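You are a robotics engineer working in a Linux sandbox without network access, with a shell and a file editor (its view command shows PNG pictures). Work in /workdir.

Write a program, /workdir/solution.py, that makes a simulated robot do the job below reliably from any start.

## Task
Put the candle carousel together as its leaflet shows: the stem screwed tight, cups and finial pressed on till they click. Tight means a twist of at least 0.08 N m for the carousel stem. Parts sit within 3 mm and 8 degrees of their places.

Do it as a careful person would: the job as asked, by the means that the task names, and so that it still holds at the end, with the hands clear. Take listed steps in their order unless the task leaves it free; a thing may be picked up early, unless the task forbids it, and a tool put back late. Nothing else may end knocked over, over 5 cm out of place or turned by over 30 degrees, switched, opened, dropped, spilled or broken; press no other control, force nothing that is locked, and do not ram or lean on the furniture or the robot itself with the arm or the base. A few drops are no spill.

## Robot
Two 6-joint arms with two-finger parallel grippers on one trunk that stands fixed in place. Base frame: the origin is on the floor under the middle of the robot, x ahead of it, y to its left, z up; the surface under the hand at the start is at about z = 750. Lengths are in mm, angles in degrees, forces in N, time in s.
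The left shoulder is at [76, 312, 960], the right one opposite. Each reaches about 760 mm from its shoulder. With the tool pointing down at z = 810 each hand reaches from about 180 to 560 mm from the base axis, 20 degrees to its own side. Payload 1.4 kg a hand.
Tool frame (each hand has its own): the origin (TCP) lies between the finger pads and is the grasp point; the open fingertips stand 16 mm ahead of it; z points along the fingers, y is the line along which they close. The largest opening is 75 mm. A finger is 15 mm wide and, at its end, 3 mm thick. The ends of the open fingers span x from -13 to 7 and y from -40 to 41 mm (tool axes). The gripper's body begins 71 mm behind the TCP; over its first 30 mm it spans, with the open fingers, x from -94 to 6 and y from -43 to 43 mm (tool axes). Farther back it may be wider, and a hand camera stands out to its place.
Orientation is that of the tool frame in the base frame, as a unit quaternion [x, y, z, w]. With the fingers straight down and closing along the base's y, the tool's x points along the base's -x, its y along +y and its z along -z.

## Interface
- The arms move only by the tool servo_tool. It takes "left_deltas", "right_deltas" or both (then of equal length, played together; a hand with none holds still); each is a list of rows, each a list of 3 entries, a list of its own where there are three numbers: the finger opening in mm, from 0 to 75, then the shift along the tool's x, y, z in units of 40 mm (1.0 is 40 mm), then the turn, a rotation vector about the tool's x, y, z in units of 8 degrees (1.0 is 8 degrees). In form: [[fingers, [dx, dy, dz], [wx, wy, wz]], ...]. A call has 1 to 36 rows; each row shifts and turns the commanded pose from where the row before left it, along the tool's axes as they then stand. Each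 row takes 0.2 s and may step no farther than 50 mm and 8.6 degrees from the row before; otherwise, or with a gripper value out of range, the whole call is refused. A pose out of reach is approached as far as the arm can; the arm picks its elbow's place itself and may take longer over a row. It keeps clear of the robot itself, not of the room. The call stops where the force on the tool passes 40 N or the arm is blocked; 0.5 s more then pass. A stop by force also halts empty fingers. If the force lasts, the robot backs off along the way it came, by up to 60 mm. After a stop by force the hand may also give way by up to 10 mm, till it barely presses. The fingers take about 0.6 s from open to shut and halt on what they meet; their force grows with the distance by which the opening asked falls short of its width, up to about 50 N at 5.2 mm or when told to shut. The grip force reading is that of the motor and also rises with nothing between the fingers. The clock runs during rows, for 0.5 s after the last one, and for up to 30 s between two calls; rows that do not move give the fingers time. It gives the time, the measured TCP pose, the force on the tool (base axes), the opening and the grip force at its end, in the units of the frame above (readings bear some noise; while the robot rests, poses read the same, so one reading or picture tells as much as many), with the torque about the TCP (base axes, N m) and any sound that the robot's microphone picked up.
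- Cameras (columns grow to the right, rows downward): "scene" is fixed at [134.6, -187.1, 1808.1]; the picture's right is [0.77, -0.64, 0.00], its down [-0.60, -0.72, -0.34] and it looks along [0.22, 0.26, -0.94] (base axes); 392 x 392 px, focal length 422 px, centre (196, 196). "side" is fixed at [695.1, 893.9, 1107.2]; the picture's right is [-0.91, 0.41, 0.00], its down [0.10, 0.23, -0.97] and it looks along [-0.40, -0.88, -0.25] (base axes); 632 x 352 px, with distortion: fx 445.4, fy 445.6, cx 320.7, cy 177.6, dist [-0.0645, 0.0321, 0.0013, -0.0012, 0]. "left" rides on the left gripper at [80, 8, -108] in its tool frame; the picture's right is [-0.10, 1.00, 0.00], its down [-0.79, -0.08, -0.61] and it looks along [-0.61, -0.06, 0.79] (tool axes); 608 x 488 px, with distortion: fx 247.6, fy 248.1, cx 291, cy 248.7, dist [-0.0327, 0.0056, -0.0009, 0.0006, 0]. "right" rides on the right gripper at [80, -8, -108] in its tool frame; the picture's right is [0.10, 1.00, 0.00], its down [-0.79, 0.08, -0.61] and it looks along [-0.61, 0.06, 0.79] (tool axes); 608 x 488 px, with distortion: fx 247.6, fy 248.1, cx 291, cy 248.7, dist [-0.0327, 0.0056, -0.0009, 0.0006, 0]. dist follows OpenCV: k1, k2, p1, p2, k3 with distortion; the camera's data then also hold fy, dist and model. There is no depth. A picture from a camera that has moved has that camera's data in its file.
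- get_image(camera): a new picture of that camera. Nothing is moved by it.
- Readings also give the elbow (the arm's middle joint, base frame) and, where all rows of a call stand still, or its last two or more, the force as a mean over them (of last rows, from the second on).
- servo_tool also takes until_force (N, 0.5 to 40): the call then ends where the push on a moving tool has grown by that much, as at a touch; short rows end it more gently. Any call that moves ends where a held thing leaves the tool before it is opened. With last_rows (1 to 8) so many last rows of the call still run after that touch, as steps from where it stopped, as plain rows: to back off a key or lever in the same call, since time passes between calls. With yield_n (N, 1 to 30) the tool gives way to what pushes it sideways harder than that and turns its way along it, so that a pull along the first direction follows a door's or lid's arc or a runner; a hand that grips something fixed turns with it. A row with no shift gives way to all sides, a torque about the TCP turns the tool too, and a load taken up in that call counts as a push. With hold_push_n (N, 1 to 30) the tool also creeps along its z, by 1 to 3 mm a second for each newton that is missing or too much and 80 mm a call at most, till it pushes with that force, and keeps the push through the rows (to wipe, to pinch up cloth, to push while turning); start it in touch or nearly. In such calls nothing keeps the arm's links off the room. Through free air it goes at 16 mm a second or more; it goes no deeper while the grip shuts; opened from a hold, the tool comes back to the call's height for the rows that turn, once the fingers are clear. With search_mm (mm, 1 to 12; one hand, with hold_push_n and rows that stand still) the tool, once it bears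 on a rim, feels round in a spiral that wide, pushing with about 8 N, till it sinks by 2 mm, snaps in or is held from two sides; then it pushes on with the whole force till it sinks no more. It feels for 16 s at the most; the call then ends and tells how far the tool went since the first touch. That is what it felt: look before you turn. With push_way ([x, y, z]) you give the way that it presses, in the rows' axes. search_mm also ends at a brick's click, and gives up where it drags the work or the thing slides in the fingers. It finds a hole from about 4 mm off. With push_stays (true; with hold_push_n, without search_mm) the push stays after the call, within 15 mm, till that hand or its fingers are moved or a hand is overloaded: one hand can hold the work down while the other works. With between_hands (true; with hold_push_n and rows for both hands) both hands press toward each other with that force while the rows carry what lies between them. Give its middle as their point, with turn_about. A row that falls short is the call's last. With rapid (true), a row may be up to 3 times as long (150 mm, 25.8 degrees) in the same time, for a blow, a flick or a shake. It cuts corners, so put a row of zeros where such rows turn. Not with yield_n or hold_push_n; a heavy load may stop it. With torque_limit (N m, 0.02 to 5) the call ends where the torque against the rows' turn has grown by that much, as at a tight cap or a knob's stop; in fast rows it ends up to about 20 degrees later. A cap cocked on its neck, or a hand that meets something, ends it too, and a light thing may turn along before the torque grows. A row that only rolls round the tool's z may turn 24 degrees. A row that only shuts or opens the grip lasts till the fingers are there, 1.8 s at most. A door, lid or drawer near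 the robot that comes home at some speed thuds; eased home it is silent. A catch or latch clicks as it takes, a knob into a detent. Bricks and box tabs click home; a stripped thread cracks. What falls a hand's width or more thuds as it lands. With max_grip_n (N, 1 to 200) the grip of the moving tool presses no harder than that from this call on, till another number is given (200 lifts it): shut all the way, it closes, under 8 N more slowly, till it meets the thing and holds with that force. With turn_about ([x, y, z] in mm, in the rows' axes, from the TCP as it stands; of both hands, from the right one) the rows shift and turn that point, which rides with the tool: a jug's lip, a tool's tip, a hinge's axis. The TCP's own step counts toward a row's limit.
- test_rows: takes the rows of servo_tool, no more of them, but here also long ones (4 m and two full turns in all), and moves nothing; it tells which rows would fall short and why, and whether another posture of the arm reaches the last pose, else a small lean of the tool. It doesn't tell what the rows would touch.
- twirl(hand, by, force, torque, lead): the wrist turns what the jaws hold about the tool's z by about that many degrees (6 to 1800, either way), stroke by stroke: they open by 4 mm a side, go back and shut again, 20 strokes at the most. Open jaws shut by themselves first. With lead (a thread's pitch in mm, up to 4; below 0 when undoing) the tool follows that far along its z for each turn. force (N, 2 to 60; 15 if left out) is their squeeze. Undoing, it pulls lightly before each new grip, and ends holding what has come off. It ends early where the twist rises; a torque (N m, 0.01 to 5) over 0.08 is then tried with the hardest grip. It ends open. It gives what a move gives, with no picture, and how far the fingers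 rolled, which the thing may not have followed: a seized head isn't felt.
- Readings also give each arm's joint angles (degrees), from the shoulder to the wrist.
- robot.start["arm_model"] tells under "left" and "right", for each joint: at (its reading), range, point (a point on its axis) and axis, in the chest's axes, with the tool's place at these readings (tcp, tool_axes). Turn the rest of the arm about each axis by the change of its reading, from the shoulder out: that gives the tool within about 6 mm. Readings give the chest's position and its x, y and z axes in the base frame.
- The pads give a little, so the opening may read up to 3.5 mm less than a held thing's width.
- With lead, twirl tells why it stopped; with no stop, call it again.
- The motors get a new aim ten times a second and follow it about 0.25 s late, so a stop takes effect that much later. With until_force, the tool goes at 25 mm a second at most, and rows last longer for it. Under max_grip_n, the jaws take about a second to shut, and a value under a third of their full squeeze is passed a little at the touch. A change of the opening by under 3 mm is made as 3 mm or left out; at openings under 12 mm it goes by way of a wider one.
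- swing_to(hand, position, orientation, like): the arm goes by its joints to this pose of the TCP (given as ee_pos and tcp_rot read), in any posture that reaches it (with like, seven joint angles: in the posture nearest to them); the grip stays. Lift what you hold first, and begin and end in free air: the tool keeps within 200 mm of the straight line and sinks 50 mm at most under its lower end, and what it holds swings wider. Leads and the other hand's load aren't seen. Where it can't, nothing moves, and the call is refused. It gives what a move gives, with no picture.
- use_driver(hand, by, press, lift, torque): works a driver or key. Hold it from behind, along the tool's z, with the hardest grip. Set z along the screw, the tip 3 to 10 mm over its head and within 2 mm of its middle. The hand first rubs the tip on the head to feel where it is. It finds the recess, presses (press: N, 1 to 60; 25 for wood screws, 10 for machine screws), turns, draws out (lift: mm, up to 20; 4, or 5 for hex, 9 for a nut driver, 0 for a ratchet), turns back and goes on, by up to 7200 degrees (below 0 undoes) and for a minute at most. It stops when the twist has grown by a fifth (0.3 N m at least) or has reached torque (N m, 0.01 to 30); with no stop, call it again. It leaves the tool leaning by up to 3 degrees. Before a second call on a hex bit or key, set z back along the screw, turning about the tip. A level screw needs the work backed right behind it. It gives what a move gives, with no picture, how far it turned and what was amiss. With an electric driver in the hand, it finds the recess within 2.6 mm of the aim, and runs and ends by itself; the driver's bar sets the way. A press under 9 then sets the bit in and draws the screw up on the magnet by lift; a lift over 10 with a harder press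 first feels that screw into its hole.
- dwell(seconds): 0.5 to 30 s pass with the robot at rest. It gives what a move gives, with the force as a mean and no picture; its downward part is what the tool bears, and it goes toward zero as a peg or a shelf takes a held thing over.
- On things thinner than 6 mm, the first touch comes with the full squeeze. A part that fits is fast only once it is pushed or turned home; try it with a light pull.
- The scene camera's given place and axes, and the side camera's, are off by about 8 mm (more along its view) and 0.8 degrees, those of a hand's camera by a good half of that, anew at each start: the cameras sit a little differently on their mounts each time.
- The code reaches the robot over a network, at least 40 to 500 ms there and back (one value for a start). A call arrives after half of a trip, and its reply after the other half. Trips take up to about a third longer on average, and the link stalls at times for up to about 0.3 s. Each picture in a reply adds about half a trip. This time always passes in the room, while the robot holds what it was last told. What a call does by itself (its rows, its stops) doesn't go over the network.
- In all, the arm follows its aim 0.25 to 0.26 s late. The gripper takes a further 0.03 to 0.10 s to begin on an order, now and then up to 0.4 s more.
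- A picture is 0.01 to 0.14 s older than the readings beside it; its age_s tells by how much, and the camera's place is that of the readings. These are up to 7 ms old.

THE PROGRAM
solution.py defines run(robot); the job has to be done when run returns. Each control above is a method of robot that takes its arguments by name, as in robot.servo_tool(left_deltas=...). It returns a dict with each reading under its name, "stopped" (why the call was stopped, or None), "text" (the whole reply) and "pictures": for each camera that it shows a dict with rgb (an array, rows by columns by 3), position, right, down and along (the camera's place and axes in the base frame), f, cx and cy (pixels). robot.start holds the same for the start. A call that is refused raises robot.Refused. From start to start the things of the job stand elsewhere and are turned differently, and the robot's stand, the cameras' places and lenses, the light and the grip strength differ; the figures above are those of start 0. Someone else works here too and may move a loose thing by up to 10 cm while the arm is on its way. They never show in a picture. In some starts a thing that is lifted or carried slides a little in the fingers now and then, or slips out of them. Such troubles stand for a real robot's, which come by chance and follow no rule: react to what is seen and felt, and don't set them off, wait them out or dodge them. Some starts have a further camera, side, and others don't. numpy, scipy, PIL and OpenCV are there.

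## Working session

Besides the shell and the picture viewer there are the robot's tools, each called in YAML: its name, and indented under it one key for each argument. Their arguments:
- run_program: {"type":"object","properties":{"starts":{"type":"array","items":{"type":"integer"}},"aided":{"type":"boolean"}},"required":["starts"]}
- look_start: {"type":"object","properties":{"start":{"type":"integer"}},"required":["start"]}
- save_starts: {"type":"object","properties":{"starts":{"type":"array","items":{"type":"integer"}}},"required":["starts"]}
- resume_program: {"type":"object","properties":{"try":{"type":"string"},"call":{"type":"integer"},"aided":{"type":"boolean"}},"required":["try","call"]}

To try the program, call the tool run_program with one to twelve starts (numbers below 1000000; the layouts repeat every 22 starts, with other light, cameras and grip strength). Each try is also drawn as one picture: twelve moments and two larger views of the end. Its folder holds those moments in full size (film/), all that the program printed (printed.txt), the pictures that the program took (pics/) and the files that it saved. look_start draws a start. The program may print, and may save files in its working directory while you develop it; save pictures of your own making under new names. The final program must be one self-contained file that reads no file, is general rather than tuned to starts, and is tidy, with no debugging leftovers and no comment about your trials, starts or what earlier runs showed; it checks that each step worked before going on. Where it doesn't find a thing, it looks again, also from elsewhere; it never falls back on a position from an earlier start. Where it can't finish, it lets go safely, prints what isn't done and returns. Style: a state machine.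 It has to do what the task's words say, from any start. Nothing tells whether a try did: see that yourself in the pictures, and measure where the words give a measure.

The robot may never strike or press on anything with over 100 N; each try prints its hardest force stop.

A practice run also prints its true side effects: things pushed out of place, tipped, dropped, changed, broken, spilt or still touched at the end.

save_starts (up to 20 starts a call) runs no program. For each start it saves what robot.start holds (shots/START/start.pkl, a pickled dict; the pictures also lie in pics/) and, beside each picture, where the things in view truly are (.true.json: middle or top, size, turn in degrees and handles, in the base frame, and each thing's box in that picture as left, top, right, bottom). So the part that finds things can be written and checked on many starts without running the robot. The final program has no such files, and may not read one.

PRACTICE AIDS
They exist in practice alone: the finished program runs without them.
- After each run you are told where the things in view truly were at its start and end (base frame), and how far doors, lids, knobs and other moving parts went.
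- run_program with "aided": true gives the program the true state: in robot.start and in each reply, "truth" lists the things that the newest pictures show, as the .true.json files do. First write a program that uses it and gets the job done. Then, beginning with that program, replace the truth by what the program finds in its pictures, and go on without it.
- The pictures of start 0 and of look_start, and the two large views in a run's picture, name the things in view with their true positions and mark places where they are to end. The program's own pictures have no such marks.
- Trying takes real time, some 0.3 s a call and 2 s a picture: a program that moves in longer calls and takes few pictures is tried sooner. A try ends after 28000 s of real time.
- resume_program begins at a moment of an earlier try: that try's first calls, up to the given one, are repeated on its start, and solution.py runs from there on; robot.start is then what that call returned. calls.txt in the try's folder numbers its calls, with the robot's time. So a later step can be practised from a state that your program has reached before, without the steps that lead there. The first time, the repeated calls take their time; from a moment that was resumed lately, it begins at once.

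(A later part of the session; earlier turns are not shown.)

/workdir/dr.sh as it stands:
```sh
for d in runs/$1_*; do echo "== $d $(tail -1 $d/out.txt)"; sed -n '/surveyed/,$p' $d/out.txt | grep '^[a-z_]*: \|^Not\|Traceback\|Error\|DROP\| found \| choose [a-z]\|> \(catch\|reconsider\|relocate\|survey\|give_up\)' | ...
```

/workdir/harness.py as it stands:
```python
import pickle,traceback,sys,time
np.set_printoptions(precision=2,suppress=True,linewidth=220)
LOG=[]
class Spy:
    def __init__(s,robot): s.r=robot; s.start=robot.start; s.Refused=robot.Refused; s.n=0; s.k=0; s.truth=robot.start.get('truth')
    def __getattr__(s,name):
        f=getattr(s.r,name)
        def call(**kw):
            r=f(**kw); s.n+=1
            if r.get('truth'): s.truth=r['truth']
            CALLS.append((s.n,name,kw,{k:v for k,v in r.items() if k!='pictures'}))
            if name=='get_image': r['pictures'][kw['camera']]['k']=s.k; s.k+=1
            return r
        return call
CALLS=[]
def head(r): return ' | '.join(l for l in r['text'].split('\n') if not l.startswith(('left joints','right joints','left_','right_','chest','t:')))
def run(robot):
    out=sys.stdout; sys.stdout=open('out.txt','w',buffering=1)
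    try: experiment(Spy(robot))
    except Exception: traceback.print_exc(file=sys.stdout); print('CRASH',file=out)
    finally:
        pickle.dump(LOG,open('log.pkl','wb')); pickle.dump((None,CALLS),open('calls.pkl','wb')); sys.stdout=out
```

```bash
cd /workdir && sh dr.sh 035
```

```text
== runs/035_start60 end cpu 210.504648691
32 > choose cpu 52
32 choose stem [ 430. -269. 869.] 0 r c5 l-50 a2 -10/49>70/49 seat 5 
44 DROP stem [ 432. -270. 799.] 3.9 
46 > catch cpu 55
65 > choose cpu 55
65 choose stem [323. 64. 853.] 0 l c5 l-29 a2 -59/29>0/29 seat 5 
328 > choose cpu 70
328 choose cup [419. 219. 780.] 0 r c27 l-39 a10 49/39>50/39 seat 27 
347 DROP cup [418. 223. 820.] 0.0 
357 found cup 0.79 [422. 224. 780.] 0 
357 > choose cpu 77
357 choose cup [422. 224. 780.] 0 r c29 l-39 a10 49/39>50/39 seat 29 
393 > choose cpu 85
393 choose cup [414. 277. 783.] 0 l c14 l0 a7 0/0>0/0 seat 14 
407 DROP plinth shifted 
aim: the plinth is not where it was
412 > relocate cpu 92
449 > choose cpu 107
449 choose cup [463. 216. 781.] 0 l c17 l-9 a7 0/9>-90/9 seat 17 
465 DROP cup [475. 212. 832.] 0.0 
473 found cup 0.57 [492. 209. 782.] 57 
473 > choose cpu 115
473 choose cup [497. 280. 780.] 0 l c17 l9 a7 80/9>30/9 seat 17 
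504 > choose cpu 127
504 choose cup [491. 210. 782.] 57 l c34 l-59 a7 -6/3>-29/59 seat 34 
536 > choose cpu 136
536 choose tree [ 427. -221. 793.] 0 r c11 l-39 a10 19/39>20/39 seat 11 
550 DROP tree [ 476. -165. 818.] 7.5 
580 found tree 0.48 [ 532. -242. 763.] 90 
580 > choose cpu 159
580 choose tree [ 504. -268. 792.] 0 r c11 l-39 a10 29/39>20/39 seat 11 
617 > choose cpu 172
617 choose tree [ 532. -242. 763.] 90 r c32 l107 a13 106/34>165/19 [338. -78. 763.] 88 
687 > survey cpu 210
== runs/035_start61 end cpu 778.332543013
59 found cup 0.68 [415. 159. 765.] 114 
59 > choose cpu 71
59 choose stem [ 484. -373. 869.] 0 r c5 l-39 a2 -19/40>55/40 seat 5 
72 DROP stem [ 481. -376. 795.] 3.6 
74 > catch cpu 73
93 > choose cpu 73
93 choose stem [322. 62. 853.] 0 r c5 l-39 a2 59/40>55/40 seat 5 
aim: the plinth is not where it was
108 > relocate cpu 76
357 > choose cpu 91
357 choose cup [561. 113. 780.] 0 l c21 l-29 a7 -20/30>-41/29 seat 21 
377 DROP cup [546. 54. 795.] 0.0 
386 found cup 0.77 [544. 53. 765.] 0 
386 > choose cpu 96
386 choose cup [487. 171. 780.] 0 l c21 l-29 a7 0/29>-41/29 seat 21 
412 > choose cpu 103
412 choose cup [544. 53. 765.] 0 r c26 l-29 a7 30/30>38/30 seat 26 
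427 DROP plinth shifted 
aim: the plinth is not where it was
431 > relocate cpu 110
474 > choose cpu 121
474 choose cup [552. 179. 780.] 0 l c15 l0 a7 0/0>0/0 seat 15 
493 DROP cup [535. 92. 863.] 0.0 
510 found cup 0.47 [560. 10. 765.] 118 
510 > choose cpu 130
510 choose cup [410. 156. 764.] 110 l c8 l80 a10 0/30>90/20 [320. 48. 758.] 61 
530 > choose cpu 160
530 choose cup [320. 60. 765.] 59 l c16 l9 a7 -90/49>-111/10 seat 16 
948 > choose cpu 583
948 choose cup [560. 10. 765.] 118 l c18 l-109 a10 -57/19>-90/50 [320. -48. 758.] 70 
974 > choose cpu 598
974 choose cup [321. -62. 765.] 59 r c16 l9 a7 90/49>109/10 seat 16 
1003 > choose cpu 606
1003 choose tree [ 479. -326. 792.] 0 r c11 l-29 a10 10/30>0/29 seat 11 
1019 DROP tree [ 501. -326. 875.] 14.1 
1027 found finial 0.66 [ 638. -341. 758.] 90 
1031 found tree 0.84 [ 281. -341. 764.] 90 
1031 > choose cpu 627
1031 choose tree [ 571. -367. 791.] 0 r c11 l-29 a10 10/30>0/29 seat 11 
1073 > choose cpu 641
1073 choose tree [ 281. -341. 764.] 90 r c10 l100 a10 -163/10>134/9 [338. -78. 763.] 51 
1096 > choose cpu 659
1096 choose tree [321. -58. 763.] 90 r c13 l-59 a10 -45/30>49/59 seat 13 
1134 > choose cpu 670
1134 choose candle [561. 281. 799.] 0 l c6 l-59 a2 -20/60>-50/59 seat 6 
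1149 DROP candle [584. 229. 879.] 0.0 
1158 found candle 0.48 [582. 229. 757.] 90 
1158 > choose cpu 681
1158 choose candle [471. 232. 798.] 0 l c6 l-59 a2 0/60>-50/59 seat 6 
1194 > choose cpu 694
1194 choose candle [467. 276. 797.] 0 r c9 l-59 a10 50/60>49/59 seat 9 
1230 > choose cpu 705
1230 choose candle [561. 231. 798.] 0 l c6 l-59 a2 0/60>-40/59 seat 6 
1245 DROP candle [558. 230. 821.] 3.4 
1253 found candle 0.89 [527. 227. 791.] 89 
1253 > choose cpu 713
1253 choose candle [527. 227. 791.] 89 l c31 l59 a13 1/28>29/59 seat 31 
1288 > choose cpu 722
1288 > reconsider cpu 725
1293 found candle 0.73 [584. 197. 769.] 74 
1293 > choose cpu 727
1293 choose candle [584. 197. 769.] 74 l c16 l-70 a13 4/10>-40/69 seat 16 
1327 > choose cpu 736
1327 choose candle [317. 63. 756.] 90 l c18 l-70 a13 180/19>-40/69 seat 18 
1364 > choose cpu 745
1364 choose vane wheel [ 516. -242. 778.] 0 r c17 l-50 a10 0/50>59/49 seat 17 
1378 DROP vane wheel [ 528. -236. 833.] 0.4 
1387 found vane wheel 0.72 [ 530. -236. 778.] 1 
1387 > choose cpu 757
1387 choose vane wheel [ 530. -236. 778.] 1 r c17 l-59 a10 29/59>49/59 seat 17 
1419 > choose cpu 775
1419 choose finial [ 636. -340. 758.] 89 r c53 l-70 a13 -43/21>39/69 seat 53 
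1441 DROP finial [ 661. -340. 883.] 0.0 
recover: out of reach
recover: out of reach
recover: out of reach
recover: out of reach
recover: out of reach
recover: out of reach
recover: out of reach
recover: out of reach
recover: out of reach
recover: out of reach
recover: out of reach
== runs/035_start62 end cpu 403.907620517
32 > choose cpu 54
32 choose stem [ 486. -226. 869.] 0 r c5 l-50 a2 10/50>68/50 seat 5 
44 DROP stem [ 482. -227. 799.] 3.6 
46 > catch cpu 56
65 > choose cpu 56
65 choose stem [323. 62. 853.] 0 l c4 l-29 a2 -59/29>-1/30 seat 4 
351 > choose cpu 73
351 choose cup [504. 273. 780.] 0 l c12 l0 a7 0/0>0/0 seat 12 
366 DROP cup [468. 245. 798.] 0.0 
375 found cup 0.89 [467. 244. 780.] 0 
375 > choose cpu 80
375 choose cup [467. 244. 780.] 0 l c12 l0 a7 0/0>0/0 seat 12 
408 > choose cpu 86
408 choose cup [553. 244. 780.] 0 l c16 l0 a7 0/0>0/0 seat 16 
421 DROP plinth shifted 
aim: the plinth is not where it was
477 > relocate cpu 100
relocate: the plinth is not seen
aim: the plinth is not where it was
492 > relocate cpu 124
525 > choose cpu 150
525 choose cup [557. 330. 780.] 0 l c12 l0 a7 0/0>0/0 seat 12 
541 DROP cup [486. 268. 797.] 0.0 
549 found cup 0.89 [485. 265. 780.] 0 
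549 > choose cpu 154
549 choose cup [485. 265. 780.] 0 l c12 l0 a7 0/0>0/0 seat 12 
582 > choose cpu 166
582 choose cup [428. 266. 767.] 61 l c15 l9 a7 3/50>84/9 seat 15 
615 > choose cpu 175
615 choose tree [ 519. -161. 792.] 0 l c14 l-50 a10 -49/50>-95/50 seat 14 
635 DROP tree [ 519. -168. 864.] 13.0 
644 found tree 0.7 [ 544. -193. 778.] 90 
644 > choose cpu 181
644 choose tree [ 544. -193. 778.] 90 r c14 l-100 a10 -44/9>-45/9 [302. -42. 763.] 64 
669 > choose cpu 213
669 choose tree [321. -58. 763.] 90 r c23 l-50 a13 135/39>84/49 seat 23 
700 > choose cpu 220
700 choose tree [646. -46. 765.] 91 r c24 l-130 a13 1/39>90/40 [320. -86. 763.] 64 
725 > choose cpu 234
725 choose tree [322. -55. 763.] 90 r c14 l-59 a10 -90/30>34/59 seat 14 
759 > choose cpu 246
759 choose candle [471. 431. 799.] 0 l c6 l-29 a2 20/30>-45/29 seat 6 
775 DROP candle [503. 388. 850.] 0.0 
783 found candle 0.67 [505. 384. 799.] 0 
783 > choose cpu 262
783 choose candle [468. 380. 798.] 0 l c6 l-29 a2 20/30>-45/29 seat 6 
819 > choose cpu 280
819 choose candle [509. 387. 804.] 0 l c6 l-19 a2 10/19>-15/19 seat 6 
863 > choose cpu 298
863 choose candle [562. 433. 798.] 0 l c6 l-59 a2 0/59>-25/59 seat 6 
877 DROP candle [565. 437. 847.] 10.1 
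886 found candle 0.88 [535. 427. 790.] 89 
886 > choose cpu 307
886 choose candle [566. 388. 798.] 0 l c6 l-29 a2 10/30>-15/29 seat 6 
934 > choose cpu 320
934 choose candle [534. 426. 790.] 89 l c30 l70 a13 17/19>34/69 seat 30 
972 > choose cpu 327
972 choose vane wheel [488. -73. 779.] 0 l c16 l-59 a10 -27/59>-35/59 seat 16 
987 DROP vane wheel [501. -76. 842.] 0.0 
996 found vane wheel 0.7 [498. -76. 779.] 0 
996 > choose cpu 337
996 choose vane wheel [498. -76. 779.] 0 l c16 l-59 a10 -28/59>-35/59 seat 16 
1028 > choose cpu 355
1028 choose finial [ 614. -258. 759.] 89 r c70 l-70 a13 57/27>54/69 seat 70 
1031 > choose cpu 364
1031 choose finial [ 603. -248. 760.] 89 r c33 l-103 a13 -29/20>135/19 [320. -73. 758.] 114 
1050 > choose cpu 379
1050 choose finial [322. -59. 758.] 90 r c46 l-59 a13 -90/30>54/59 seat 46 
1058 found finial 0.78 [319. -61. 764.] 89 
1058 > choose cpu 381
1058 choose finial [319. -61. 764.] 89 r c40 l-59 a10 -60/30>54/59 seat 40 
1073 DROP finial [346. -45. 874.] 0.0 
1082 found finial 0.78 [312. -25. 762.] 90 
1082 > choose cpu 387
1082 choose finial [312. -25. 762.] 90 r c46 l-70 a10 -63/22>54/69 seat 46 
1117 > choose cpu 397
== runs/035_start63 end cpu 343.22377
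33 > choose cpu 55
33 choose stem [ 472. -239. 870.] 0 r c5 l-50 a2 -9/50>71/50 seat 5 
45 DROP stem [ 474. -240. 800.] 3.4 
47 > catch cpu 56
66 > choose cpu 57
66 choose stem [323. 63. 853.] 0 l c4 l-29 a2 -59/29>0/30 seat 4 
329 > choose cpu 74
329 choose cup [513. 320. 782.] 0 l c18 l-19 a10 10/19>-13/20 seat 18 
336 found cup 0.84 [523. 274. 780.] 0 
336 > choose cpu 80
336 choose cup [478. 250. 781.] 0 l c18 l-19 a10 -10/20>-13/20 seat 18 
348 DROP cup [496. 249. 852.] 0.0 
357 found cup 0.59 [520. 211. 764.] 110 
357 > choose cpu 88
357 choose cup [523. 274. 780.] 0 l c18 l-19 a10 -10/20>-13/20 seat 18 
407 > choose cpu 96
407 choose cup [459. 334. 780.] 0 l c12 l0 a7 0/0>0/0 seat 12 
419 DROP plinth shifted 
aim: the plinth is not where it was
423 > relocate cpu 105
447 > choose cpu 115
447 choose cup [562. 328. 780.] 0 l c13 l0 a7 0/0>0/0 seat 13 
464 DROP cup [573. 242. 949.] 0.0 
472 found cup 0.78 [599. 147. 764.] 0 
472 > choose cpu 120
472 choose cup [599. 147. 764.] 0 l c22 l-29 a7 -29/30>-43/29 seat 22 
509 > choose cpu 128
509 choose cup [518. 212. 766.] 113 l c33 l-110 a13 -93/18>-90/50 [320. 72. 758.] 92 
538 > choose cpu 143
538 choose cup [320. 59. 765.] 59 l c23 l-29 a7 79/29>-33/29 seat 23 
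585 > choose cpu 152
585 choose tree [ 471. -189. 793.] 0 l c13 l-50 a10 -49/49>-84/49 seat 13 
602 DROP tree [553. -74. 941.] 22.8 
611 found tree 0.58 [ 629. -123. 765.] 90 
611 > choose cpu 159
611 choose tree [ 525. -227. 793.] 0 r c22 l-50 a7 0/50>75/49 seat 22 
673 > choose cpu 175
673 choose tree [ 629. -123. 765.] 90 r c10 l-90 a10 50/39>-45/10 [302. -78. 763.] 58 
694 > choose cpu 195
694 choose tree [322. -57. 763.] 90 l c12 l-59 a10 -135/30>-24/59 seat 12 
765 > choose cpu 208
765 choose candle [476. 435. 799.] 0 l c7 l-19 a2 20/20>-14/19 seat 7 
782 DROP candle [518. 382. 861.] 9.4 
790 found candle 0.77 [592. 388. 783.] 119 
790 > choose cpu 222
790 choose candle [475. 381. 798.] 0 l c7 l-19 a2 0/20>-14/19 seat 7 
836 > choose cpu 240
836 choose candle [563. 433. 796.] 0 l c6 l-59 a2 10/60>-34/59 seat 6 
872 > choose cpu 253
872 choose candle [569. 388. 798.] 0 l c13 l-29 a10 -49/29>-24/29 seat 13 
888 DROP candle [586. 337. 932.] 9.2 
896 found candle 0.89 [548. 331. 772.] 90 
896 found candle 0.68 [519. 382. 800.] 0 
896 > choose cpu 264
896 choose candle [519. 382. 800.] 0 l c5 l-9 a2 -39/9>-105/10 seat 5 
939 > choose cpu 284
939 choose candle [546. 331. 773.] 89 l c29 l59 a13 2/28>-104/60 seat 29 
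988 > choose cpu 292
988 choose vane wheel [ 508. -105. 778.] 0 l c16 l-59 a10 -45/59>-24/59 seat 16 
1005 DROP vane wheel [ 525. -119. 965.] 0.0 
1014 found vane wheel 0.68 [ 529. -123. 777.] 0 
1014 > choose cpu 300
1014 choose vane wheel [ 529. -123. 777.] 0 r c16 l-59 a10 26/59>45/59 seat 16 
1050 > choose cpu 317
1050 choose finial [ 577. -202. 773.] 89 r c58 l50 a13 37/39>-14/49 seat 58 
1067 DROP finial [ 610. -137. 940.] 0.0 
1075 found finial 0.63 [ 608. -143. 758.] 90 
1075 > choose cpu 325
1075 choose finial [ 608. -143. 758.] 90 r c60 l50 a13 52/39>-14/49 seat 60 
1108 > choose cpu 335
```

```bash
cd /workdir; ls; wc -l src/*.py; cat mk.sh; ls runs | tail -20
```

```text
aid.py
calls.py
cl.py
core.py
dbg.py
det0.pkl
det1.pkl
det10.pkl
det11.pkl
det12.pkl
det13.pkl
det14.pkl
det15.pkl
det16.pkl
det17.pkl
det18.pkl
det19.pkl
det2.pkl
det20.pkl
det21.pkl
det3.pkl
det4.pkl
det5.pkl
det6.pkl
det7.pkl
det8.pkl
det9.pkl
dr.sh
drift.py
e1.py
e2.py
e3.py
ed.py
fits.pkl
fl.sh
h_job_old.txt
harness.py
jlog.py
lg.py
lib0.py
mk.sh
mont.py
obs.pkl
off.py
pics
runs
shapefit.py
shots
sm.sh
snap.py
solution.py
src
st.py
start0
sv.py
t1.py
t10.py
t11.py
t12.py
t13.py
t14.py
t15.py
t16.py
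t17.py
t18.py
t19.py
t2.py
t20.py
t21.py
t22.py
t23.py
t24.py
t25.py
t25a.txt
t25b.txt
t3.py
t30.py
t31.py
t4.py
t40.py
t41.py
t42.py
t43.py
t44.py
t45.py
t46.py
t47.py
t47a.txt
t47b.txt
t48.py
t49.py
t5.py
t50.py
t51.py
t52.py
t53.py
t54.py
t55.py
t56.py
t57.py
t6.py
t60.py
t61.py
t62.py
t63.py
t64.py
t65.py
t66.py
t7.py
t8.py
t9.py
t9b.py
tab.py
v1.png
v2.png
vis0.py
x1.py
x10.py
x11.py
x12.py
x2.py
x3.py
x4.py
x5.py
x6.py
x7.py
x8.py
x9.py
xlib.py
   101 src/a_geom.py
   246 src/b_shapes.py
   241 src/c_vision.py
   358 src/d_arm.py
    58 src/e_calib.py
   225 src/f_scene.py
   120 src/fz_find.py
   207 src/g_plan.py
   685 src/h_job.py
  2241 total
cat $(ls src/*.py | LC_ALL=C sort) > core.py
if [ -n "$1" ]; then cat core.py harness.py $@ > solution.py; fi
032_start50
032_start52
032_start54
032_start55
032_start58
032_start66
033_start45
033_start46
033_start48
033_start49
033_start51
033_start56
034_start53
034_start57
034_start59
034_start78
035_start60
035_start61
035_start62
035_start63
```

```bash
cd /workdir; cat src/h_job.py
```

```text
# ---------------------------------------------------------------- the job

class Step:
    """One part to fit: its seat on the plinth, the height over it where it enters, and how it goes home."""

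    def __init__(self, kind, seat, entry, finish):
        self.kind, self.seat, self.entry, self.finish = kind, seat, entry, finish


LEAFLET = ([Step(STEMS, ORIGIN, 8.0, 'turn')]
           + [Step(CUPS, place, 5.3, 'press') for place in STUD_PLACES]
           + [Step(TREES, place, 11.5, 'sink') for place in DOWEL_PLACES]
           + [Step(CANDLES, place + 12.5 * Z, 14.5, 'sink') for place in STUD_PLACES]
           + [Step(WHEELS, 111 * Z, 29.5, 'sink'), Step(FINIALS, 132 * Z, 7.5, 'press')])
STROKE, THREAD = 60, 1440


def along(azimuth, dip):
    """Rates lines of sight by how near they run to one direction."""
    way = heading(azimuth) * np.cos(np.radians(dip)) - Z * np.sin(np.radians(dip))
    return lambda sights: 25 * (1 - sights @ way)


def steep(sights):
    return 8 * (1 + sights[:, 2])


class Skills:
    """What the job knows, and the ways to move and to look that its states share."""

    def __init__(self, robot):
        self.robot, self.arms = robot, [Arm(robot, 'left'), Arm(robot, 'right')]
        self.arms[0].partner, self.arms[1].partner = self.arms[::-1]
        self.calibration = Calibration(self.arms)
        self.scene = Scene(self.calibration)
        self.planner = Planner(self.scene)
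        self.step = self.thing = self.move = self.site = self.held = self.target = self.turned = None
        self.arm, self.hint, self.views, self.watched = self.arms[0], np.array([500.0, 0, BOARD_Z]), [], False
        self.tries, self.sought = collections.Counter(), collections.Counter()
        self.doubted, self.twists, self.misses = [], [], []

    @property
    def todo(self):
        done = [thing.step for thing in self.scene.fitted]
        return [step for step in LEAFLET if step not in done]

    @property
    def missing(self):
        """How many parts of each kind are needed and not known."""
        needed = collections.Counter(step.kind for step in self.todo)
        return needed - collections.Counter(thing.kind for thing in self.scene.loose)

    @property
    def stuck(self):
        """Whether no part is known for the next step."""
        return bool(self.todo) and all(thing.kind is not self.todo[0].kind for thing in self.scene.loose)

    @property
    def holding(self):
        """Whether the fingers stand as far apart as the part that they should have."""
        if self.arm.laden is None:
            return False
        hold = self.move.hold
        return (2.5 if hold.crude else self.thing.kind.width - 5) < self.arm.width < hold.opening - 9

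    @property
    def seat(self):
        """Where the present step's part belongs."""
        finish = self.step.finish
        return Site(self.scene.plinth @ pose(self.step.seat), self.step.entry + 16, STROKE * (finish == 'turn'),
                    30 * (finish == 'press'), True)

    def travel(self, arm, goal):
        way = self.planner.way(arm, goal)
        if way is None:
            raise Trouble('no free way for the ' + arm.side + ' arm')
        arm.steer(way)

    def park(self, arm):
        goal = pose([300, arm.sign * 400, 990], tool_axes(0, 10))
        if length(arm.tool[:3, 3] - goal[:3, 3]) > 40:
            self.travel(arm, goal)

    def lift(self, by):
        self.arm.slide(shifted(self.arm.tool, by * Z), step=8)

    def peer(self, arm, points, taste, **options):
        """Takes the arm to where it sees the points well, if there is such a place."""
        way = self.planner.vantage(arm, points, taste, **options)
        if way is not None:
            arm.opening = 75.0
            arm.steer(way)
        return way is not None

    def scan(self, arm, spot, radius, lines):
        """Views of a patch of the table along lines of sight: (turn from the arm's own direction, dip)."""
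        ahead = bearing(spot - arm.chain.origins[0])
        return [arm.look() for azimuth, dip in lines if self.peer(arm, ring(spot, radius), along(ahead + azimuth, dip))]

    def anchor(self, view, marks=BOARDS + ('plinth',)):
        """Learns where the view was taken from, by the landmarks that it shows well."""
        view.camera = view.arm.errors.camera(view.links)
        for mark in marks:
            at, members = self.calibration.marks[mark], self.scene.features if mark == 'plinth' else [(BOARD, pose())]
            if length(at[:3, 3] - view.camera[:3, 3]) < 450 and view.shows(ring(at[:3, 3], 70)).mean() > 0.7:
                others = [(shape, self.scene.plinth @ local) for shape, local in self.scene.assembly]
                others = self.scene.fixtures[2:3] + [placed for thing in self.scene.loose for placed in thing.shapes] + others * (mark != 'plinth')
                fit = Fit([view], members, at, [5, 5, 4, 0.8, 0.8, 1.5], others=others)
                note(self, 'anchor', mark, round(fit.match, 2), twist_between(at, fit.pose).round(1))
                if fit.match > 0.55:
                    self.calibration.loosen(mark, 0.5, 0.3)
                    self.calibration.see(view, mark, fit)

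    def gather(self, views, places):
        """Looks in some views for the parts that are missing, first on the seats that they were put on."""
        for thing in [thing for thing in self.doubted if thing.step in self.todo and self.seated(thing, views) > 0.4]:
            self.scene.fitted.append(thing)
        for kind, count in sorted(self.missing.items(), key=lambda item: -item[0].shape.height - 3 * item[0].reach):
            for thing in Finder(self.scene, views, places).find(kind, count):
                note(self, 'found', kind.name, round(thing.merit, 2), thing.middle.round(), round(thing.tilt))

    def refresh(self, things, views):
        """Fits known parts anew in those views that show them well, and forgets the ones that are gone."""
        for thing in things:
            others, points = self.scene.screens(thing), apply(thing.pose, thing.kind.points[::8])
            good = [view for view in views if length(thing.middle - view.camera[:3, 3]) < 300
                    and (view.shows(points) & view.reaches(points, others)).mean() > 0.7]
            if good:
                fit = thing.kind.fit(good, thing.pose, others, 4, True)
                note(self, ' sight', thing.kind.name, round(fit.merit, 2), twist_between(thing.pose, fit.pose).round(1))
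                if fit.merit > 0.45:
                    thing.pose = self.scene.grounded(thing.kind, fit.pose)
                elif fit.merit < 0.2:
                    self.scene.loose.remove(thing)

    def seated(self, thing, views):
        """How clearly the views show a part on its seat, from 0 to 1; nan if they don't show the seat."""
        at, kind = self.scene.plinth @ thing.pose, thing.kind
        others = [(shape, self.scene.plinth @ local) for shape, local in self.scene.assembly if local is not thing.pose]
        fit = Fit(views, kind.members, at, [1.5, 1.5, 3, 3, 3, 8 if kind is WHEELS else 0.01], others=others)
        off = twist_between(at, fit.pose)
        note(self, 'check', kind.name, round(fit.merit, 2), len(fit.hits), off.round(1), views=views, part=fit.pose)
        if len(fit.hits) < 20:
            return np.nan
        thing.pose = thing.pose @ pose(axes=turn(Z * off[5]))
        return fit.merit * (fit.merit < 0.4 or length(off[:2]) < 4 and off[2] < 5 and length(off[3:5]) < 9)

    def check(self, thing, views):
        """Takes a part off the list of the fitted ones if the views show that it isn't on its seat."""
        if self.seated(thing, views) < 0.18:
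            self.scene.fitted.remove(thing)
            self.doubted.append(thing)
            self.hint = apply(self.scene.plinth, thing.pose[:3, 3] * [1, 1, 0])

    def register(self, arm, others=(), yaws=(0,)):
        """A new view and the pose of the plinth as its camera sees it; None for the pose if it isn't there."""
        view, fit = arm.look(), None
        for yaw in yaws:
            start = self.scene.plinth @ pose(axes=turn(Z * yaw))
            trial = Fit([view], self.scene.features, start, [4, 4, 4, 0.7, 0.7, 2], others=others)
            fit = trial if fit is None or trial.match > fit.match else fit
            if fit.match > 0.65:
                break
        view.match, view.moved = fit.match, twist_between(self.scene.plinth, fit.pose)
        if fit.match < 0.35:
            return view, None
        seen = inverse(view.camera) @ fit.pose
        self.calibration.see(view, 'plinth', fit)
        return view, seen

    def registered(self, others=()):
        """New views of the working hand and of the watching one, their cameras placed by the plinth."""
        pairs = [self.register(arm, others) for arm in [self.arm.partner] * self.watched + [self.arm]][::-1]
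        if all(seen is None for _, seen in pairs):
            raise Astray('the plinth is not where it was')
        for view, seen in pairs:
            view.camera = view.arm.errors.camera(view.links) if seen is None else self.scene.plinth @ inverse(seen)
        return [view for view, seen in pairs if seen is not None or view.arm is self.arm]

    def centred(self, held):
        """The pose in the fingers nearest to this one that has the part's axis midway between the pads."""
        gripped = apply(inverse(held), self.move.hold.point) * Z
        axes = swing(held[:3, 2], held[:3, 2] * [1, 0, 1]) @ held[:3, :3]
        return pose(apply(held, gripped) * [1, 0, 1] - axes @ gripped, axes)

    def see_held(self, views):
        """Sees how the part now sits in the fingers, where it may have slid, and returns its pose."""
        kind, tool, point, others = self.thing.kind, views[0].tool, self.move.hold.point, self.scene.shapes()

        def fit_from(angle, play):
            at = tool @ pose(point, turn(Y * angle)) @ pose(-point) @ self.centred(self.held)
            axes = np.c_[np.cross(tool[:3, 1], at[:3, 2]), tool[:3, 1], at[:3, 2]]
            return Fit(views, kind.members, at, [play, 0.5, play, 0.7, play, play if kind is WHEELS else 0.01], axes, others)

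        fit = fit_from(0, 2.5)
        if fit.merit < 0.5:
            slid = max((fit_from(angle, 5) for angle in range(-48, 49, 12)), key=lambda each: each.merit)
            fit = slid if slid.merit > fit.merit + 0.08 else fit
        self.merit = fit.merit
        if fit.merit < 0.22 or not self.holding:
            raise Trouble('the ' + kind.name + ' is not seen in the fingers')
        self.held = inverse(tool) @ fit.pose
        self.arm.laden = Hand(self.arm.side, self.arm.width, apply(self.held, kind.points))
        return fit.pose

    def gauge(self, tag=''):
        """Sees how far the held part's foot is from its seat."""
        views = self.registered(Thing(self.thing.kind, self.arm.tool @ self.held).shapes)
        at = self.see_held(views)
        miss = at[:3, 3] - self.seat.pose[:3, 3]
        self.target = apply(self.arm.tool, self.held[:3, 3]) - miss
        note(self, tag, 'm', np.array([v.match for v in views] + [self.merit]), 'miss', miss, 'lean', at[:2, 2] * 57, 'own', views[0].moved[:3].round(1), views=views, part=at)
        return miss

    def aligned(self, tool, foot, axis=Z):
        """The pose of the tool nearest to this one that has the held part's foot there and its axis that way."""
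        axes = swing(tool[:3, :3] @ self.held[:3, 2], axis) @ tool[:3, :3]
        return pose(foot - axes @ self.held[:3, 3], axes)

    def slid(self):
        """Whether the part sits so differently in the fingers that the move has to be planned anew."""
        planned = self.move.hold.held
        return angle_between(planned[:3, 2], self.held[:3, 2]) > 8 or length(planned[:3, 3] - self.held[:3, 3]) > 6

    def close(self, at):
        """Grips the part, which was seen at a pose."""
        arm, kind, crude = self.arm, self.thing.kind, self.move.hold.crude
        arm.grip(0, max_grip_n=12 if crude else kind.squeeze)
        self.held = inverse(arm.tool) @ at if crude else self.centred(inverse(arm.tool) @ at)
        arm.laden, arm.clicked = Hand(arm.side, arm.width, apply(self.held, kind.points)), False
        if not self.holding:
            arm.laden = None
            raise Trouble('the fingers have missed the ' + kind.name)

    def let_go(self, wider=0):
        self.arm.weight = 0
        self.arm.relax()
        self.arm.laden = None
        self.arm.grip(self.move.hold.opening + wider)


class Job(Skills):
    """The state machine: each state is a method that returns the name of the next one."""

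    def run(self):
        state = 'survey'
        while state:
            try:
                if state != 'give_up' and self.exhausted(state):
                    state = 'give_up'
                mark(self, state)
                state = getattr(self, state)()
            except (Trouble, self.robot.Refused) as trouble:
                print(state + ':', trouble)
                state = None if state == 'give_up' else 'relocate' if isinstance(trouble, Astray) and state != 'relocate' else 'recover'
        if self.todo:
            print('Not done:', ', '.join(step.kind.name for step in self.todo))

    def exhausted(self, state):
        """Counts the visits to a state, and tells whether they are too many."""
        limits = {'survey': 3, 'recover': 45, 'choose': 90, 'carry': 90, 'search': 30, 'relocate': 8, 'review': 4,
                  'reconsider': 8}
        self.tries[state] += 1
        return self.tries[state] > limits.get(state, 150)

    # ---- finding the parts

    def survey(self):
        """Looks over the table from above, and finds the plinth, the boards, the leaflet and the parts."""
        scene, calibration, views = self.scene, self.calibration, []
        for arm in self.arms:
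            self.park(arm)
        scene.floor, scene.loose, located = BOARD_Z + 149, [], False
        for arm in self.arms:
            own, fits = [], 0
            for line in ((0, 70), (-40, 50), (45, 50), (0, 55), (25, 65), (-25, 65), (0, 85)):
                if fits < 3:
                    own += self.scan(arm, scene.plinth[:3, 3] if located else np.array([500.0, 30, PLINTH_Z]), 70, [line])
                    fit = own and find_carousel(own[-1], scene)
                    note(self, 'survey', arm.side, fit and round(fit.match, 2))
                    if fit:
                        if not located:
                            calibration.place('plinth', fit.pose, PLINTH_Z)
                        calibration.see(own[-1], 'plinth', fit)
                        fits, located = fits + 1, True
            if fits:
                calibration.see_fingers(arm, own[:3])
                side = (scene.plinth[1, 3] + arm.sign * 270) * Y + BOARD_Z * Z
                own += self.scan(arm, side + 470 * X, 130, ((-45, 55), (0, 80), (45, 55)))
                own += self.scan(arm, side + 610 * X, 90, ((0, 90),))
            self.park(arm)
< truncated lines 292-378 >
...tween(thing.pose, fit.pose).round(1), views=[view], part=fit.pose)
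        thing.pose = scene.grounded(thing.kind, fit.pose)
        if fit.merit < 0.3:
            scene.loose.remove(thing)
        self.refresh([other for other in scene.loose if other is not thing and length(other.middle - self.hint) < 130], [view])
        if thing not in scene.loose or self.missing - self.sought:
            return 'search'
        holds = thing.pinches if self.move.hold.crude else thing.kind.holds
        move, self.views = Router(scene, [arm], thing).move(Site(thing.pose), self.site, holds), [view]
        self.move = move or self.move
        return 'grasp' if move else 'choose'

    def grasp(self):
        """Comes over the part, sees it once more, goes down, grips it and lifts it."""
        arm, thing, kind, point = self.arm, self.thing, self.thing.kind, self.move.hold.point
        arm.opening = self.move.hold.opening
        self.travel(arm, shifted(self.move.pick, 30 * Z))
        view = arm.look()
        self.anchor(view)
        fit = kind.fit([view], thing.pose, self.scene.screens(thing), 3.5, True)
        note(self, ' above', round(fit.merit, 2), twist_between(thing.pose, fit.pose).round(1), views=[view], part=fit.pose)
        if len(fit.hits) < 15:
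            fit.pose = thing.pose
        elif fit.merit < 0.2:
            self.scene.loose.remove(thing)
            self.lift(30)
            return 'search'
        fit = kind.fit(self.views + [view], fit.pose, self.scene.screens(thing))
        tools = self.move.hold.tools(fit.pose, np.arange(0, 360, 1))
        pick, thing.pose = tools[np.argmax((tools[:, :3, :3] * self.move.pick[:3, :3]).sum(axis=(1, 2)))], fit.pose
        arm.slide(arm.over(pick, 16), step=8)
        miss = arm.settle(point, apply(pick, point), 1.4)
        under = self.scene.above_ground(apply(self.move.pick, arm.hand.points)).min()
        if thing.tilt > 30 and under < 4:
            arm.lower(point, max(under, 0) + 3, free=False)
        self.close(thing.pose)
        note(self, 'grip', round(miss, 1), arm.width, arm.reply[arm.side + '_gripper_force'])
        self.scene.loose.remove(thing)
        arm.weight, self.scene.slack = kind.weight, 0.0
        self.lift(32)
        return 'carry'

    def carry(self):
        """Brings the held part over its site; if that cannot be done, over a free place on the table."""
        arm, thing, planned = self.arm, self.thing, self.move.hold
        router, hold = Router(self.scene, [arm], thing), Hold(self.held, planned.point, planned.opening, 0, planned.crude)
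        sites = [self.seat if self.site.aimed else self.site] * (self.tries['entry'] < 8)
        sites += [site for rise in (0, 10, 25) for tilt in thing.kind.rests for site in router.stages(tilt, rise)]
        for site in sites:
            place = router.stance(arm, hold, site)[1]
            if place is not None:
                break
        else:
            raise Trouble('no place to put the ' + thing.kind.name)
        self.site, self.move = site, self.move._replace(hold=hold, place=place)
        entry = self.step.entry * site.aimed
        self.park(arm.partner)
        self.travel(arm, arm.over(shifted(place, entry * Z), 16))
        return 'watch' if site.aimed else 'lay'

    def lay(self):
        """Puts the part down on the table, to take it again in a better way."""
        arm, thing, at = self.arm, self.thing, self.site.pose
        if not self.move.hold.crude:
            self.see_held([arm.look()])
            if self.slid():
                return 'carry'
        point, place = self.move.hold.point, self.aligned(self.move.place, at[:3, 3], at[:3, 2])
        arm.slide(arm.over(place, 8), step=8)
        for _ in range(12):
            before = arm.tool[2, 3]
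            arm.lower(point, 4, free=False)
            if before - arm.tool[2, 3] < 1.2 and arm.tool[2, 3] < place[2, 3] + 4:
                break
        note(self, 'laid', round(getattr(self, 'merit', 0), 2), twist_between(at, arm.tool @ self.held).round(1))
        self.let_go()
        tilt = thing.kind.rest(angle_between(at[:3, 2], Z))
        thing.pose = thing.kind.resting(apply(arm.tool @ self.held, thing.kind.middle), TABLE_Z, tilt, bearing(at[:3, 2]))
        self.scene.loose.append(thing)
        self.lift(40)
        return 'choose'

    # ---- fitting it

    def watch(self):
        """Has the other hand look at the seat from across the working hand's line of sight."""
        arm, step, site = self.arm, self.step, self.site
        seat = site.pose[:3, 3]
        postures = [arm.errors.joints(spun(self.move.place, seat, -angle, rise))
                    for angle, rise in ((0, step.entry + 6), (0, 0), (site.sweep / 2, 0), (site.sweep, 0))]
        own = unit(seat + step.entry * Z - arm.errors.camera(postures[0])[:3, 3])
        tried = unit(seat - arm.partner.camera[:3, 3]) * bool(self.misses)
        across = lambda sights: 10 * (sights @ own) ** 2 + 10 * (sights[:, 2] + 0.45) ** 2 + 8 * ramp(sights @ tried, 0.9, 1)
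        points = ring(seat, step.kind.width / 2 + 3, (step.entry - 3, step.entry + 15))
        self.watched = self.peer(arm.partner, points, across, partner_postures=postures + [arm.links])
        self.calibration.loosen('plinth', 1, 0.7)
        return 'aim'

    def aim(self):
        """Brings the part upright and right over its seat."""
        arm, entry = self.arm, self.step.entry
        for _ in range(5):
            miss = self.gauge('hover')
            if self.slid() or self.tries['entry'] >= 8:
                return 'carry'
            goal = self.aligned(self.move.place, self.target + entry * Z)
            off = twist_between(arm.tool @ self.held, arm.over(goal, np.clip(miss[2] - entry, 6, 16)) @ self.held)
            if length(off[:3]) < 8 and length(off[3:5]) < 2.5 and miss[2] > entry + 2.5:
                break
            arm.slide(arm.over(goal, 11), step=5)
        return 'enter'

    def enter(self):
        """Lowers the part onto its pin or into its socket, and rubs it in."""
        arm, step, point = self.arm, self.step, self.held[:3, 3]
        bet, self.tries['entry'] = self.bet(), self.tries['entry'] + 1
        goal = self.target + bet + step.entry * Z
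        above = lambda: apply(arm.tool, point)[2] - goal[2]
        error = arm.trim(point, goal, 0.4)
        if above() > 9:
            arm.lower(point, above() - 6)
            error = arm.trim(point, goal, 0.4)
        note(self, 'trim', round(error, 2), apply(arm.tool, point) - self.target)
        for _ in range(4):
            if above() > 1.8:
                arm.lower(point, above() + 3, free=False)
        miss = bet
        for down, rub in ((4, 1.5), (6, 3)):
            arm.push(self.held[:3, 3], down, rub * (0.5 if step.kind is STEMS else 1), rub / 2 * unit((bet - miss) * [1, 1, 0]))
            miss = self.gauge('landed')
            if arm.clicked or miss[2] < step.entry - 1.8 and length(miss[:2]) < 3.5:
                return step.finish
            if length((bet - miss)[:2]) > 1.8:
                break
        return self.back_off(miss)

    def back_off(self, miss):
        """Lifts a part that has not gone in, to aim it anew."""
        self.misses.append(miss)
        self.arm.relax()
        self.lift(self.step.entry - miss[2] + 11)
        return 'aim' if len(self.misses) % 3 else 'watch'

    def bet(self):
        """The likeliest true place of the seat beside the seen one, after the landings that did not go in."""
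        spots = box(*[np.arange(-3, 3.1, 0.5)] * 2, [0])
        chances = np.exp(-(spots ** 2).sum(axis=1) / 5)
        for miss in self.misses:
            chances *= 1 - 0.6 * np.exp(-((spots - miss)[:, :2] ** 2).sum(axis=1) / 1.2)
        return spots[chances.argmax()]

    def sink(self):
        """Lowers a part that fits loosely all the way."""
        arm = self.arm
        for rub in (0, 1, 2):
            arm.slide(self.aligned(arm.tool, self.target - 3 * Z), step=3, free=False)
            arm.push(self.held[:3, 3], 3, rub)
            miss = self.gauge('sunk')
            if length(miss[:2]) > 4:
                break
            if miss[2] < 2 + rub:
                return 'release'
        return self.back_off(miss)

    def press(self):
        """Presses harder and harder till the part clicks."""
        arm, point = self.arm, self.held[:3, 3]
        for force in (13, 17, 21, 25, 29):
            if arm.clicked or apply(arm.tool, point)[2] < self.target[2] - 6:
                break
            with contextlib.suppress(Blocked):
                arm.push(point, force, 1.5 * (force > 24), then=2)
            note(self, 'press', force, apply(arm.tool, point) - self.target, arm.reply['stopped'], arm.reply.get('heard'))
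        if not arm.clicked:
            raise Trouble('the ' + self.step.kind.name + ' does not click')
        return 'release'

    def turn(self):
        """One stroke of the screwing, in short steps once the thread is nearly used up."""
        arm, self.turned = self.arm, self.turned or 0
        arm.weight, part = -4, STROKE if self.turned < THREAD - 2 * STROKE else STROKE // 5
        for _ in range(STROKE // part):
            start, foot, before = arm.tool, apply(arm.tool, self.held[:3, 3]), self.scene.plinth
            reply = arm.steer([arm.errors.joints(spun(start, foot, -angle)) for angle in range(4, part + 1, 4)], stride=12, free=False)
            self.turned += part
            self.calibration.loosen('plinth', 3, 8)
            view, _ = self.register(arm.partner if self.watched else arm, Thing(STEMS, arm.tool @ self.held).shapes, range(0, -part - 1, -5))
            self.twists.append((reply[arm.side + '_ft_torque'][2], -twist_between(before, self.scene.plinth)[5]))
            note(self, 'turned', self.turned, round(view.match, 2), np.array(self.twists[-1]), views=[view], part=arm.tool @ self.held)
            if self.tight() and self.gauge('tight')[2] < 1.5:
                return 'release'
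        self.let_go(6)
        begin = self.begin()
        arm.steer([arm.errors.joints(spun(begin, self.scene.plinth[:3, 3], -angle, 1)) for angle in range(STROKE - 6, -1, -6)], stride=20)
        return 'regrip'

    def tight(self):
        """Whether the stem resists with twice the twist that is asked for, or takes the plinth along."""
        torques, follows = np.transpose(self.twists)
        if self.turned <= THREAD - 2 * STROKE:
            return follows[-1] > 6
        return torques[-4:].mean() - np.median(torques[:20]) > 0.16 or follows[-8:].sum() > 3 or self.turned > 1.5 * THREAD

    def begin(self):
        """The tool's pose at the beginning of a stroke."""
        foot = self.scene.plinth[:3, 3] + 4 * max(1 - self.turned / THREAD, 0) * Z
        return shifted(self.move.place, foot - self.site.pose[:3, 3])

    def regrip(self):
        """Takes hold of the stem again for the next stroke."""
        arm, hold = self.arm, self.move.hold
        stem = Thing(STEMS, pose(4 * max(1 - self.turned / THREAD, 0) * Z))
        self.scene.fitted.append(stem)
        try:
            if length(self.begin()[:3, 3] - arm.tool[:3, 3]) > 12:
                arm.opening = STEMS.opening + 6
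                self.travel(arm, arm.over(self.begin(), 6))
            self.calibration.loosen('plinth', 0.7, 0.5)
            view, seen = self.register(arm)
        finally:
            self.scene.fitted.remove(stem)
        if seen is None:
            self.turned = None
            raise Trouble('the stem is not on the plinth')
        at = view.camera @ seen @ stem.pose
        arm.settle(hold.point, apply(at, apply(inverse(hold.held), hold.point) * Z), 1.3)
        self.close(at)
        return 'turn'

    def release(self):
        """Lets go of the fitted part and draws the hand away."""
        arm, kind = self.arm, self.step.kind
        at = inverse(self.scene.plinth) @ arm.tool @ self.held
        self.scene.fitted.append(Thing(kind, pose(self.step.seat, swing(at[:3, 2], Z) @ at[:3, :3]), self.step))
        self.turned = None
        self.let_go()
        self.lift(35)
        return 'inspect' if self.step.finish == 'sink' else 'choose'

    def inspect(self):
        """Sees whether the part has stayed on its seat."""
        self.check(self.scene.fitted[-1], self.registered())
        return 'search'

    # ---- ending

    def review(self):
        """Looks the finished carousel over from both sides, and takes the hands away."""
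        views = []
        for arm in self.arms:
            self.park(arm.partner)
            if self.peer(arm, ring(self.scene.plinth[:3, 3], 75, (20, 140)), along(-arm.sign * 45, 35)):
                view, seen = self.register(arm)
                views += [view] * (seen is not None)
        for thing in [thing for thing in self.scene.fitted if views and thing.kind in (TREES, CANDLES)]:
            self.check(thing, views)
        for arm in self.arms:
            self.park(arm)
        return 'search' if self.todo else None

    def recover(self):
        """Takes the strain off the arms, and goes on by what the hand now has."""
        arm, self.scene.floor = self.arm, TABLE_Z
        arm.weight = 0
        for each in self.arms:
            each.relax()
        if self.scene.sheet is None:
            return 'survey'
        if self.holding and arm.clicked:
            return 'release'
        if self.move:
            self.move.hold.cost += 4
        if arm.laden is not None and self.turned is None and self.thing.kind is STEMS and 2.5 < arm.width < 6:
            return 'catch'
        if self.holding and self.turned is None:
            self.tries['entry'] += 2
            arm.weight = self.thing.kind.weight
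            self.lift(25)
            return 'carry'
        if arm.laden is not None:
            self.hint = arm.tool[:3, 3] * [1, 1, 0] + BOARD_Z * Z
        arm.laden = None
        arm.grip(max(arm.width, self.move.hold.opening if self.move else 0))
        self.lift(40 if arm.tool[2, 3] < 960 else 0)
        return 'search' if self.turned is None else 'regrip'

    def catch(self):
        """The stem has slid through the fingers, which now have its needle: it is to be put down with care."""
        hold, self.tries['entry'] = self.move.hold, 8
        self.held = self.held @ pose((apply(inverse(self.held), hold.point)[2] - 128) * Z)
        self.move = self.move._replace(hold=Hold(self.held, hold.point, hold.opening, 0, True))
        self.arm.laden, self.arm.weight = Hand(self.arm.side, self.arm.width, apply(self.held, STEMS.points)), STEMS.weight
        self.lift(30)
        return 'carry'

    def give_up(self):
        """Puts down what the hand has, and takes the hands away."""
        if self.holding and self.turned is None:
            self.tries['entry'] = 8
            self.carry()
            self.lay()
        if self.arm.laden is not None:
            self.let_go()
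            self.lift(40)
        for arm in self.arms:
            self.park(arm)
```

```bash
cd /workdir; sed -n 288,382p src/h_job.py
```

```text
                side = (scene.plinth[1, 3] + arm.sign * 270) * Y + BOARD_Z * Z
                own += self.scan(arm, side + 470 * X, 130, ((-45, 55), (0, 80), (45, 55)))
                own += self.scan(arm, side + 610 * X, 90, ((0, 90),))
            self.park(arm)
            if not fits:
                raise Trouble('the ' + arm.side + ' hand does not see the plinth')
            views += own
        for view in views:
            view.camera = view.arm.errors.camera(view.links)
        boards = find_boards(views)
        if boards is None:
            raise Trouble('the boards are not seen')
        for name, at in zip(BOARDS, boards):
            calibration.place(name, at, BOARD_Z)
        scene.sheet = find_sheet(views)
        for view in views:
            self.anchor(view, BOARDS)
        for view in views:
            view.camera = view.arm.errors.camera(view.links)
        self.gather(views, TABLE)
        note(self, 'surveyed', survey=views)
        return 'search'

    def search(self):
        """Looks for missing parts from one place after another; those sought in vain wait till they are needed."""
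        spots = sorted(box((330, 470, 610), range(-360, 361, 180), [BOARD_Z]), key=lambda spot: length(spot - self.hint))
        for spot in [self.hint] + spots:
            if not (self.missing - self.sought or self.stuck):
                break
            arm = self.arms[int(spot[1] < self.scene.plinth[1, 3])]
            self.park(arm.partner)
            self.scene.floor = BOARD_Z + max(kind.shape.height for kind in self.missing) + 30 * (STEMS in self.missing)
            views = self.scan(arm, spot, 100, ((-30, 70), (30, 70)))
            for view in views:
                self.anchor(view)
            if views:
                self.refresh(list(self.scene.loose), views)
                self.gather(views, grid(spot[:2], (200, 200)))
        self.scene.floor, self.sought = TABLE_Z, self.missing
        return 'survey' if self.stuck else 'choose'

    def relocate(self):
        """Finds the plinth again with the free hand."""
        arm = self.arm.partner
        if not self.holding:
            self.park(self.arm)
        for line in ((0, 55), (-35, 45), (35, 45)):
            for view in self.scan(arm, self.scene.plinth[:3, 3] + 50 * Z, 130, [line]):
                fit = find_carousel(view, self.scene)
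                if fit:
                    self.calibration.place('plinth', fit.pose, PLINTH_Z)
                    self.calibration.see(view, 'plinth', fit)
                    return 'recover'
        raise Trouble('the plinth is not seen')

    # ---- fetching a part

    def choose(self):
        """Takes the leaflet's next kind of part, its farthest free seat, and the part that is easiest to bring."""
        if not self.todo:
            return 'review'
        kind, bound = self.todo[0].kind, 300
        self.step = max((step for step in self.todo if step.kind is kind), key=lambda step: self.scene.plinth[0, :3] @ step.seat)
        for thing in sorted((thing for thing in self.scene.loose if thing.kind is kind), key=lambda thing: thing.tilt):
            route = Router(self.scene, self.arms, thing).route(self.seat, bound)
            if route:
                self.thing, (self.move, self.site, bound) = thing, route
        if bound == 300:
            return 'reconsider'
        self.arm, self.turned, self.twists, self.misses, self.tries['entry'] = self.move.arm, None, [], [], 0
        note(self, 'choose', kind.name, self.thing.middle.round(), round(self.thing.tilt), desc(self.move), 'seat' if self.site.aimed else self.site.pose[:3, 3].round(), round(bound))
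        return 'sight'

    def reconsider(self):
        """With no way to any part of the needed kind, looks for them anew and lets the hand come nearer to things."""
        for thing in [thing for thing in self.scene.loose if thing.kind is self.step.kind]:
            self.scene.loose.remove(thing)
            self.hint = thing.middle
        self.scene.slack = min(self.scene.slack + 2, 6)
        return 'search'

    def sight(self):
        """Looks closely at the part and its neighbours, which may have been moved, and plans the grasp by that."""
        arm, scene, thing = self.arm, self.scene, self.thing
        self.park(arm.partner)
        if not self.peer(arm, apply(thing.pose, thing.kind.points[::12]), steep, without=thing):
            raise Trouble('no place to look from')
        view, self.hint = arm.look(), thing.middle
        self.anchor(view)
        fit = thing.kind.fit([view], thing.pose, scene.screens(thing), 4, True)
        note(self, ' target', thing.kind.name, round(fit.merit, 2), twist_between(thing.pose, fit.pose).round(1), views=[view], part=fit.pose)
        thing.pose = scene.grounded(thing.kind, fit.pose)
        if fit.merit < 0.3:
            scene.loose.remove(thing)
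        self.refresh([other for other in scene.loose if other is not thing and length(other.middle - self.hint) < 130], [view])
```

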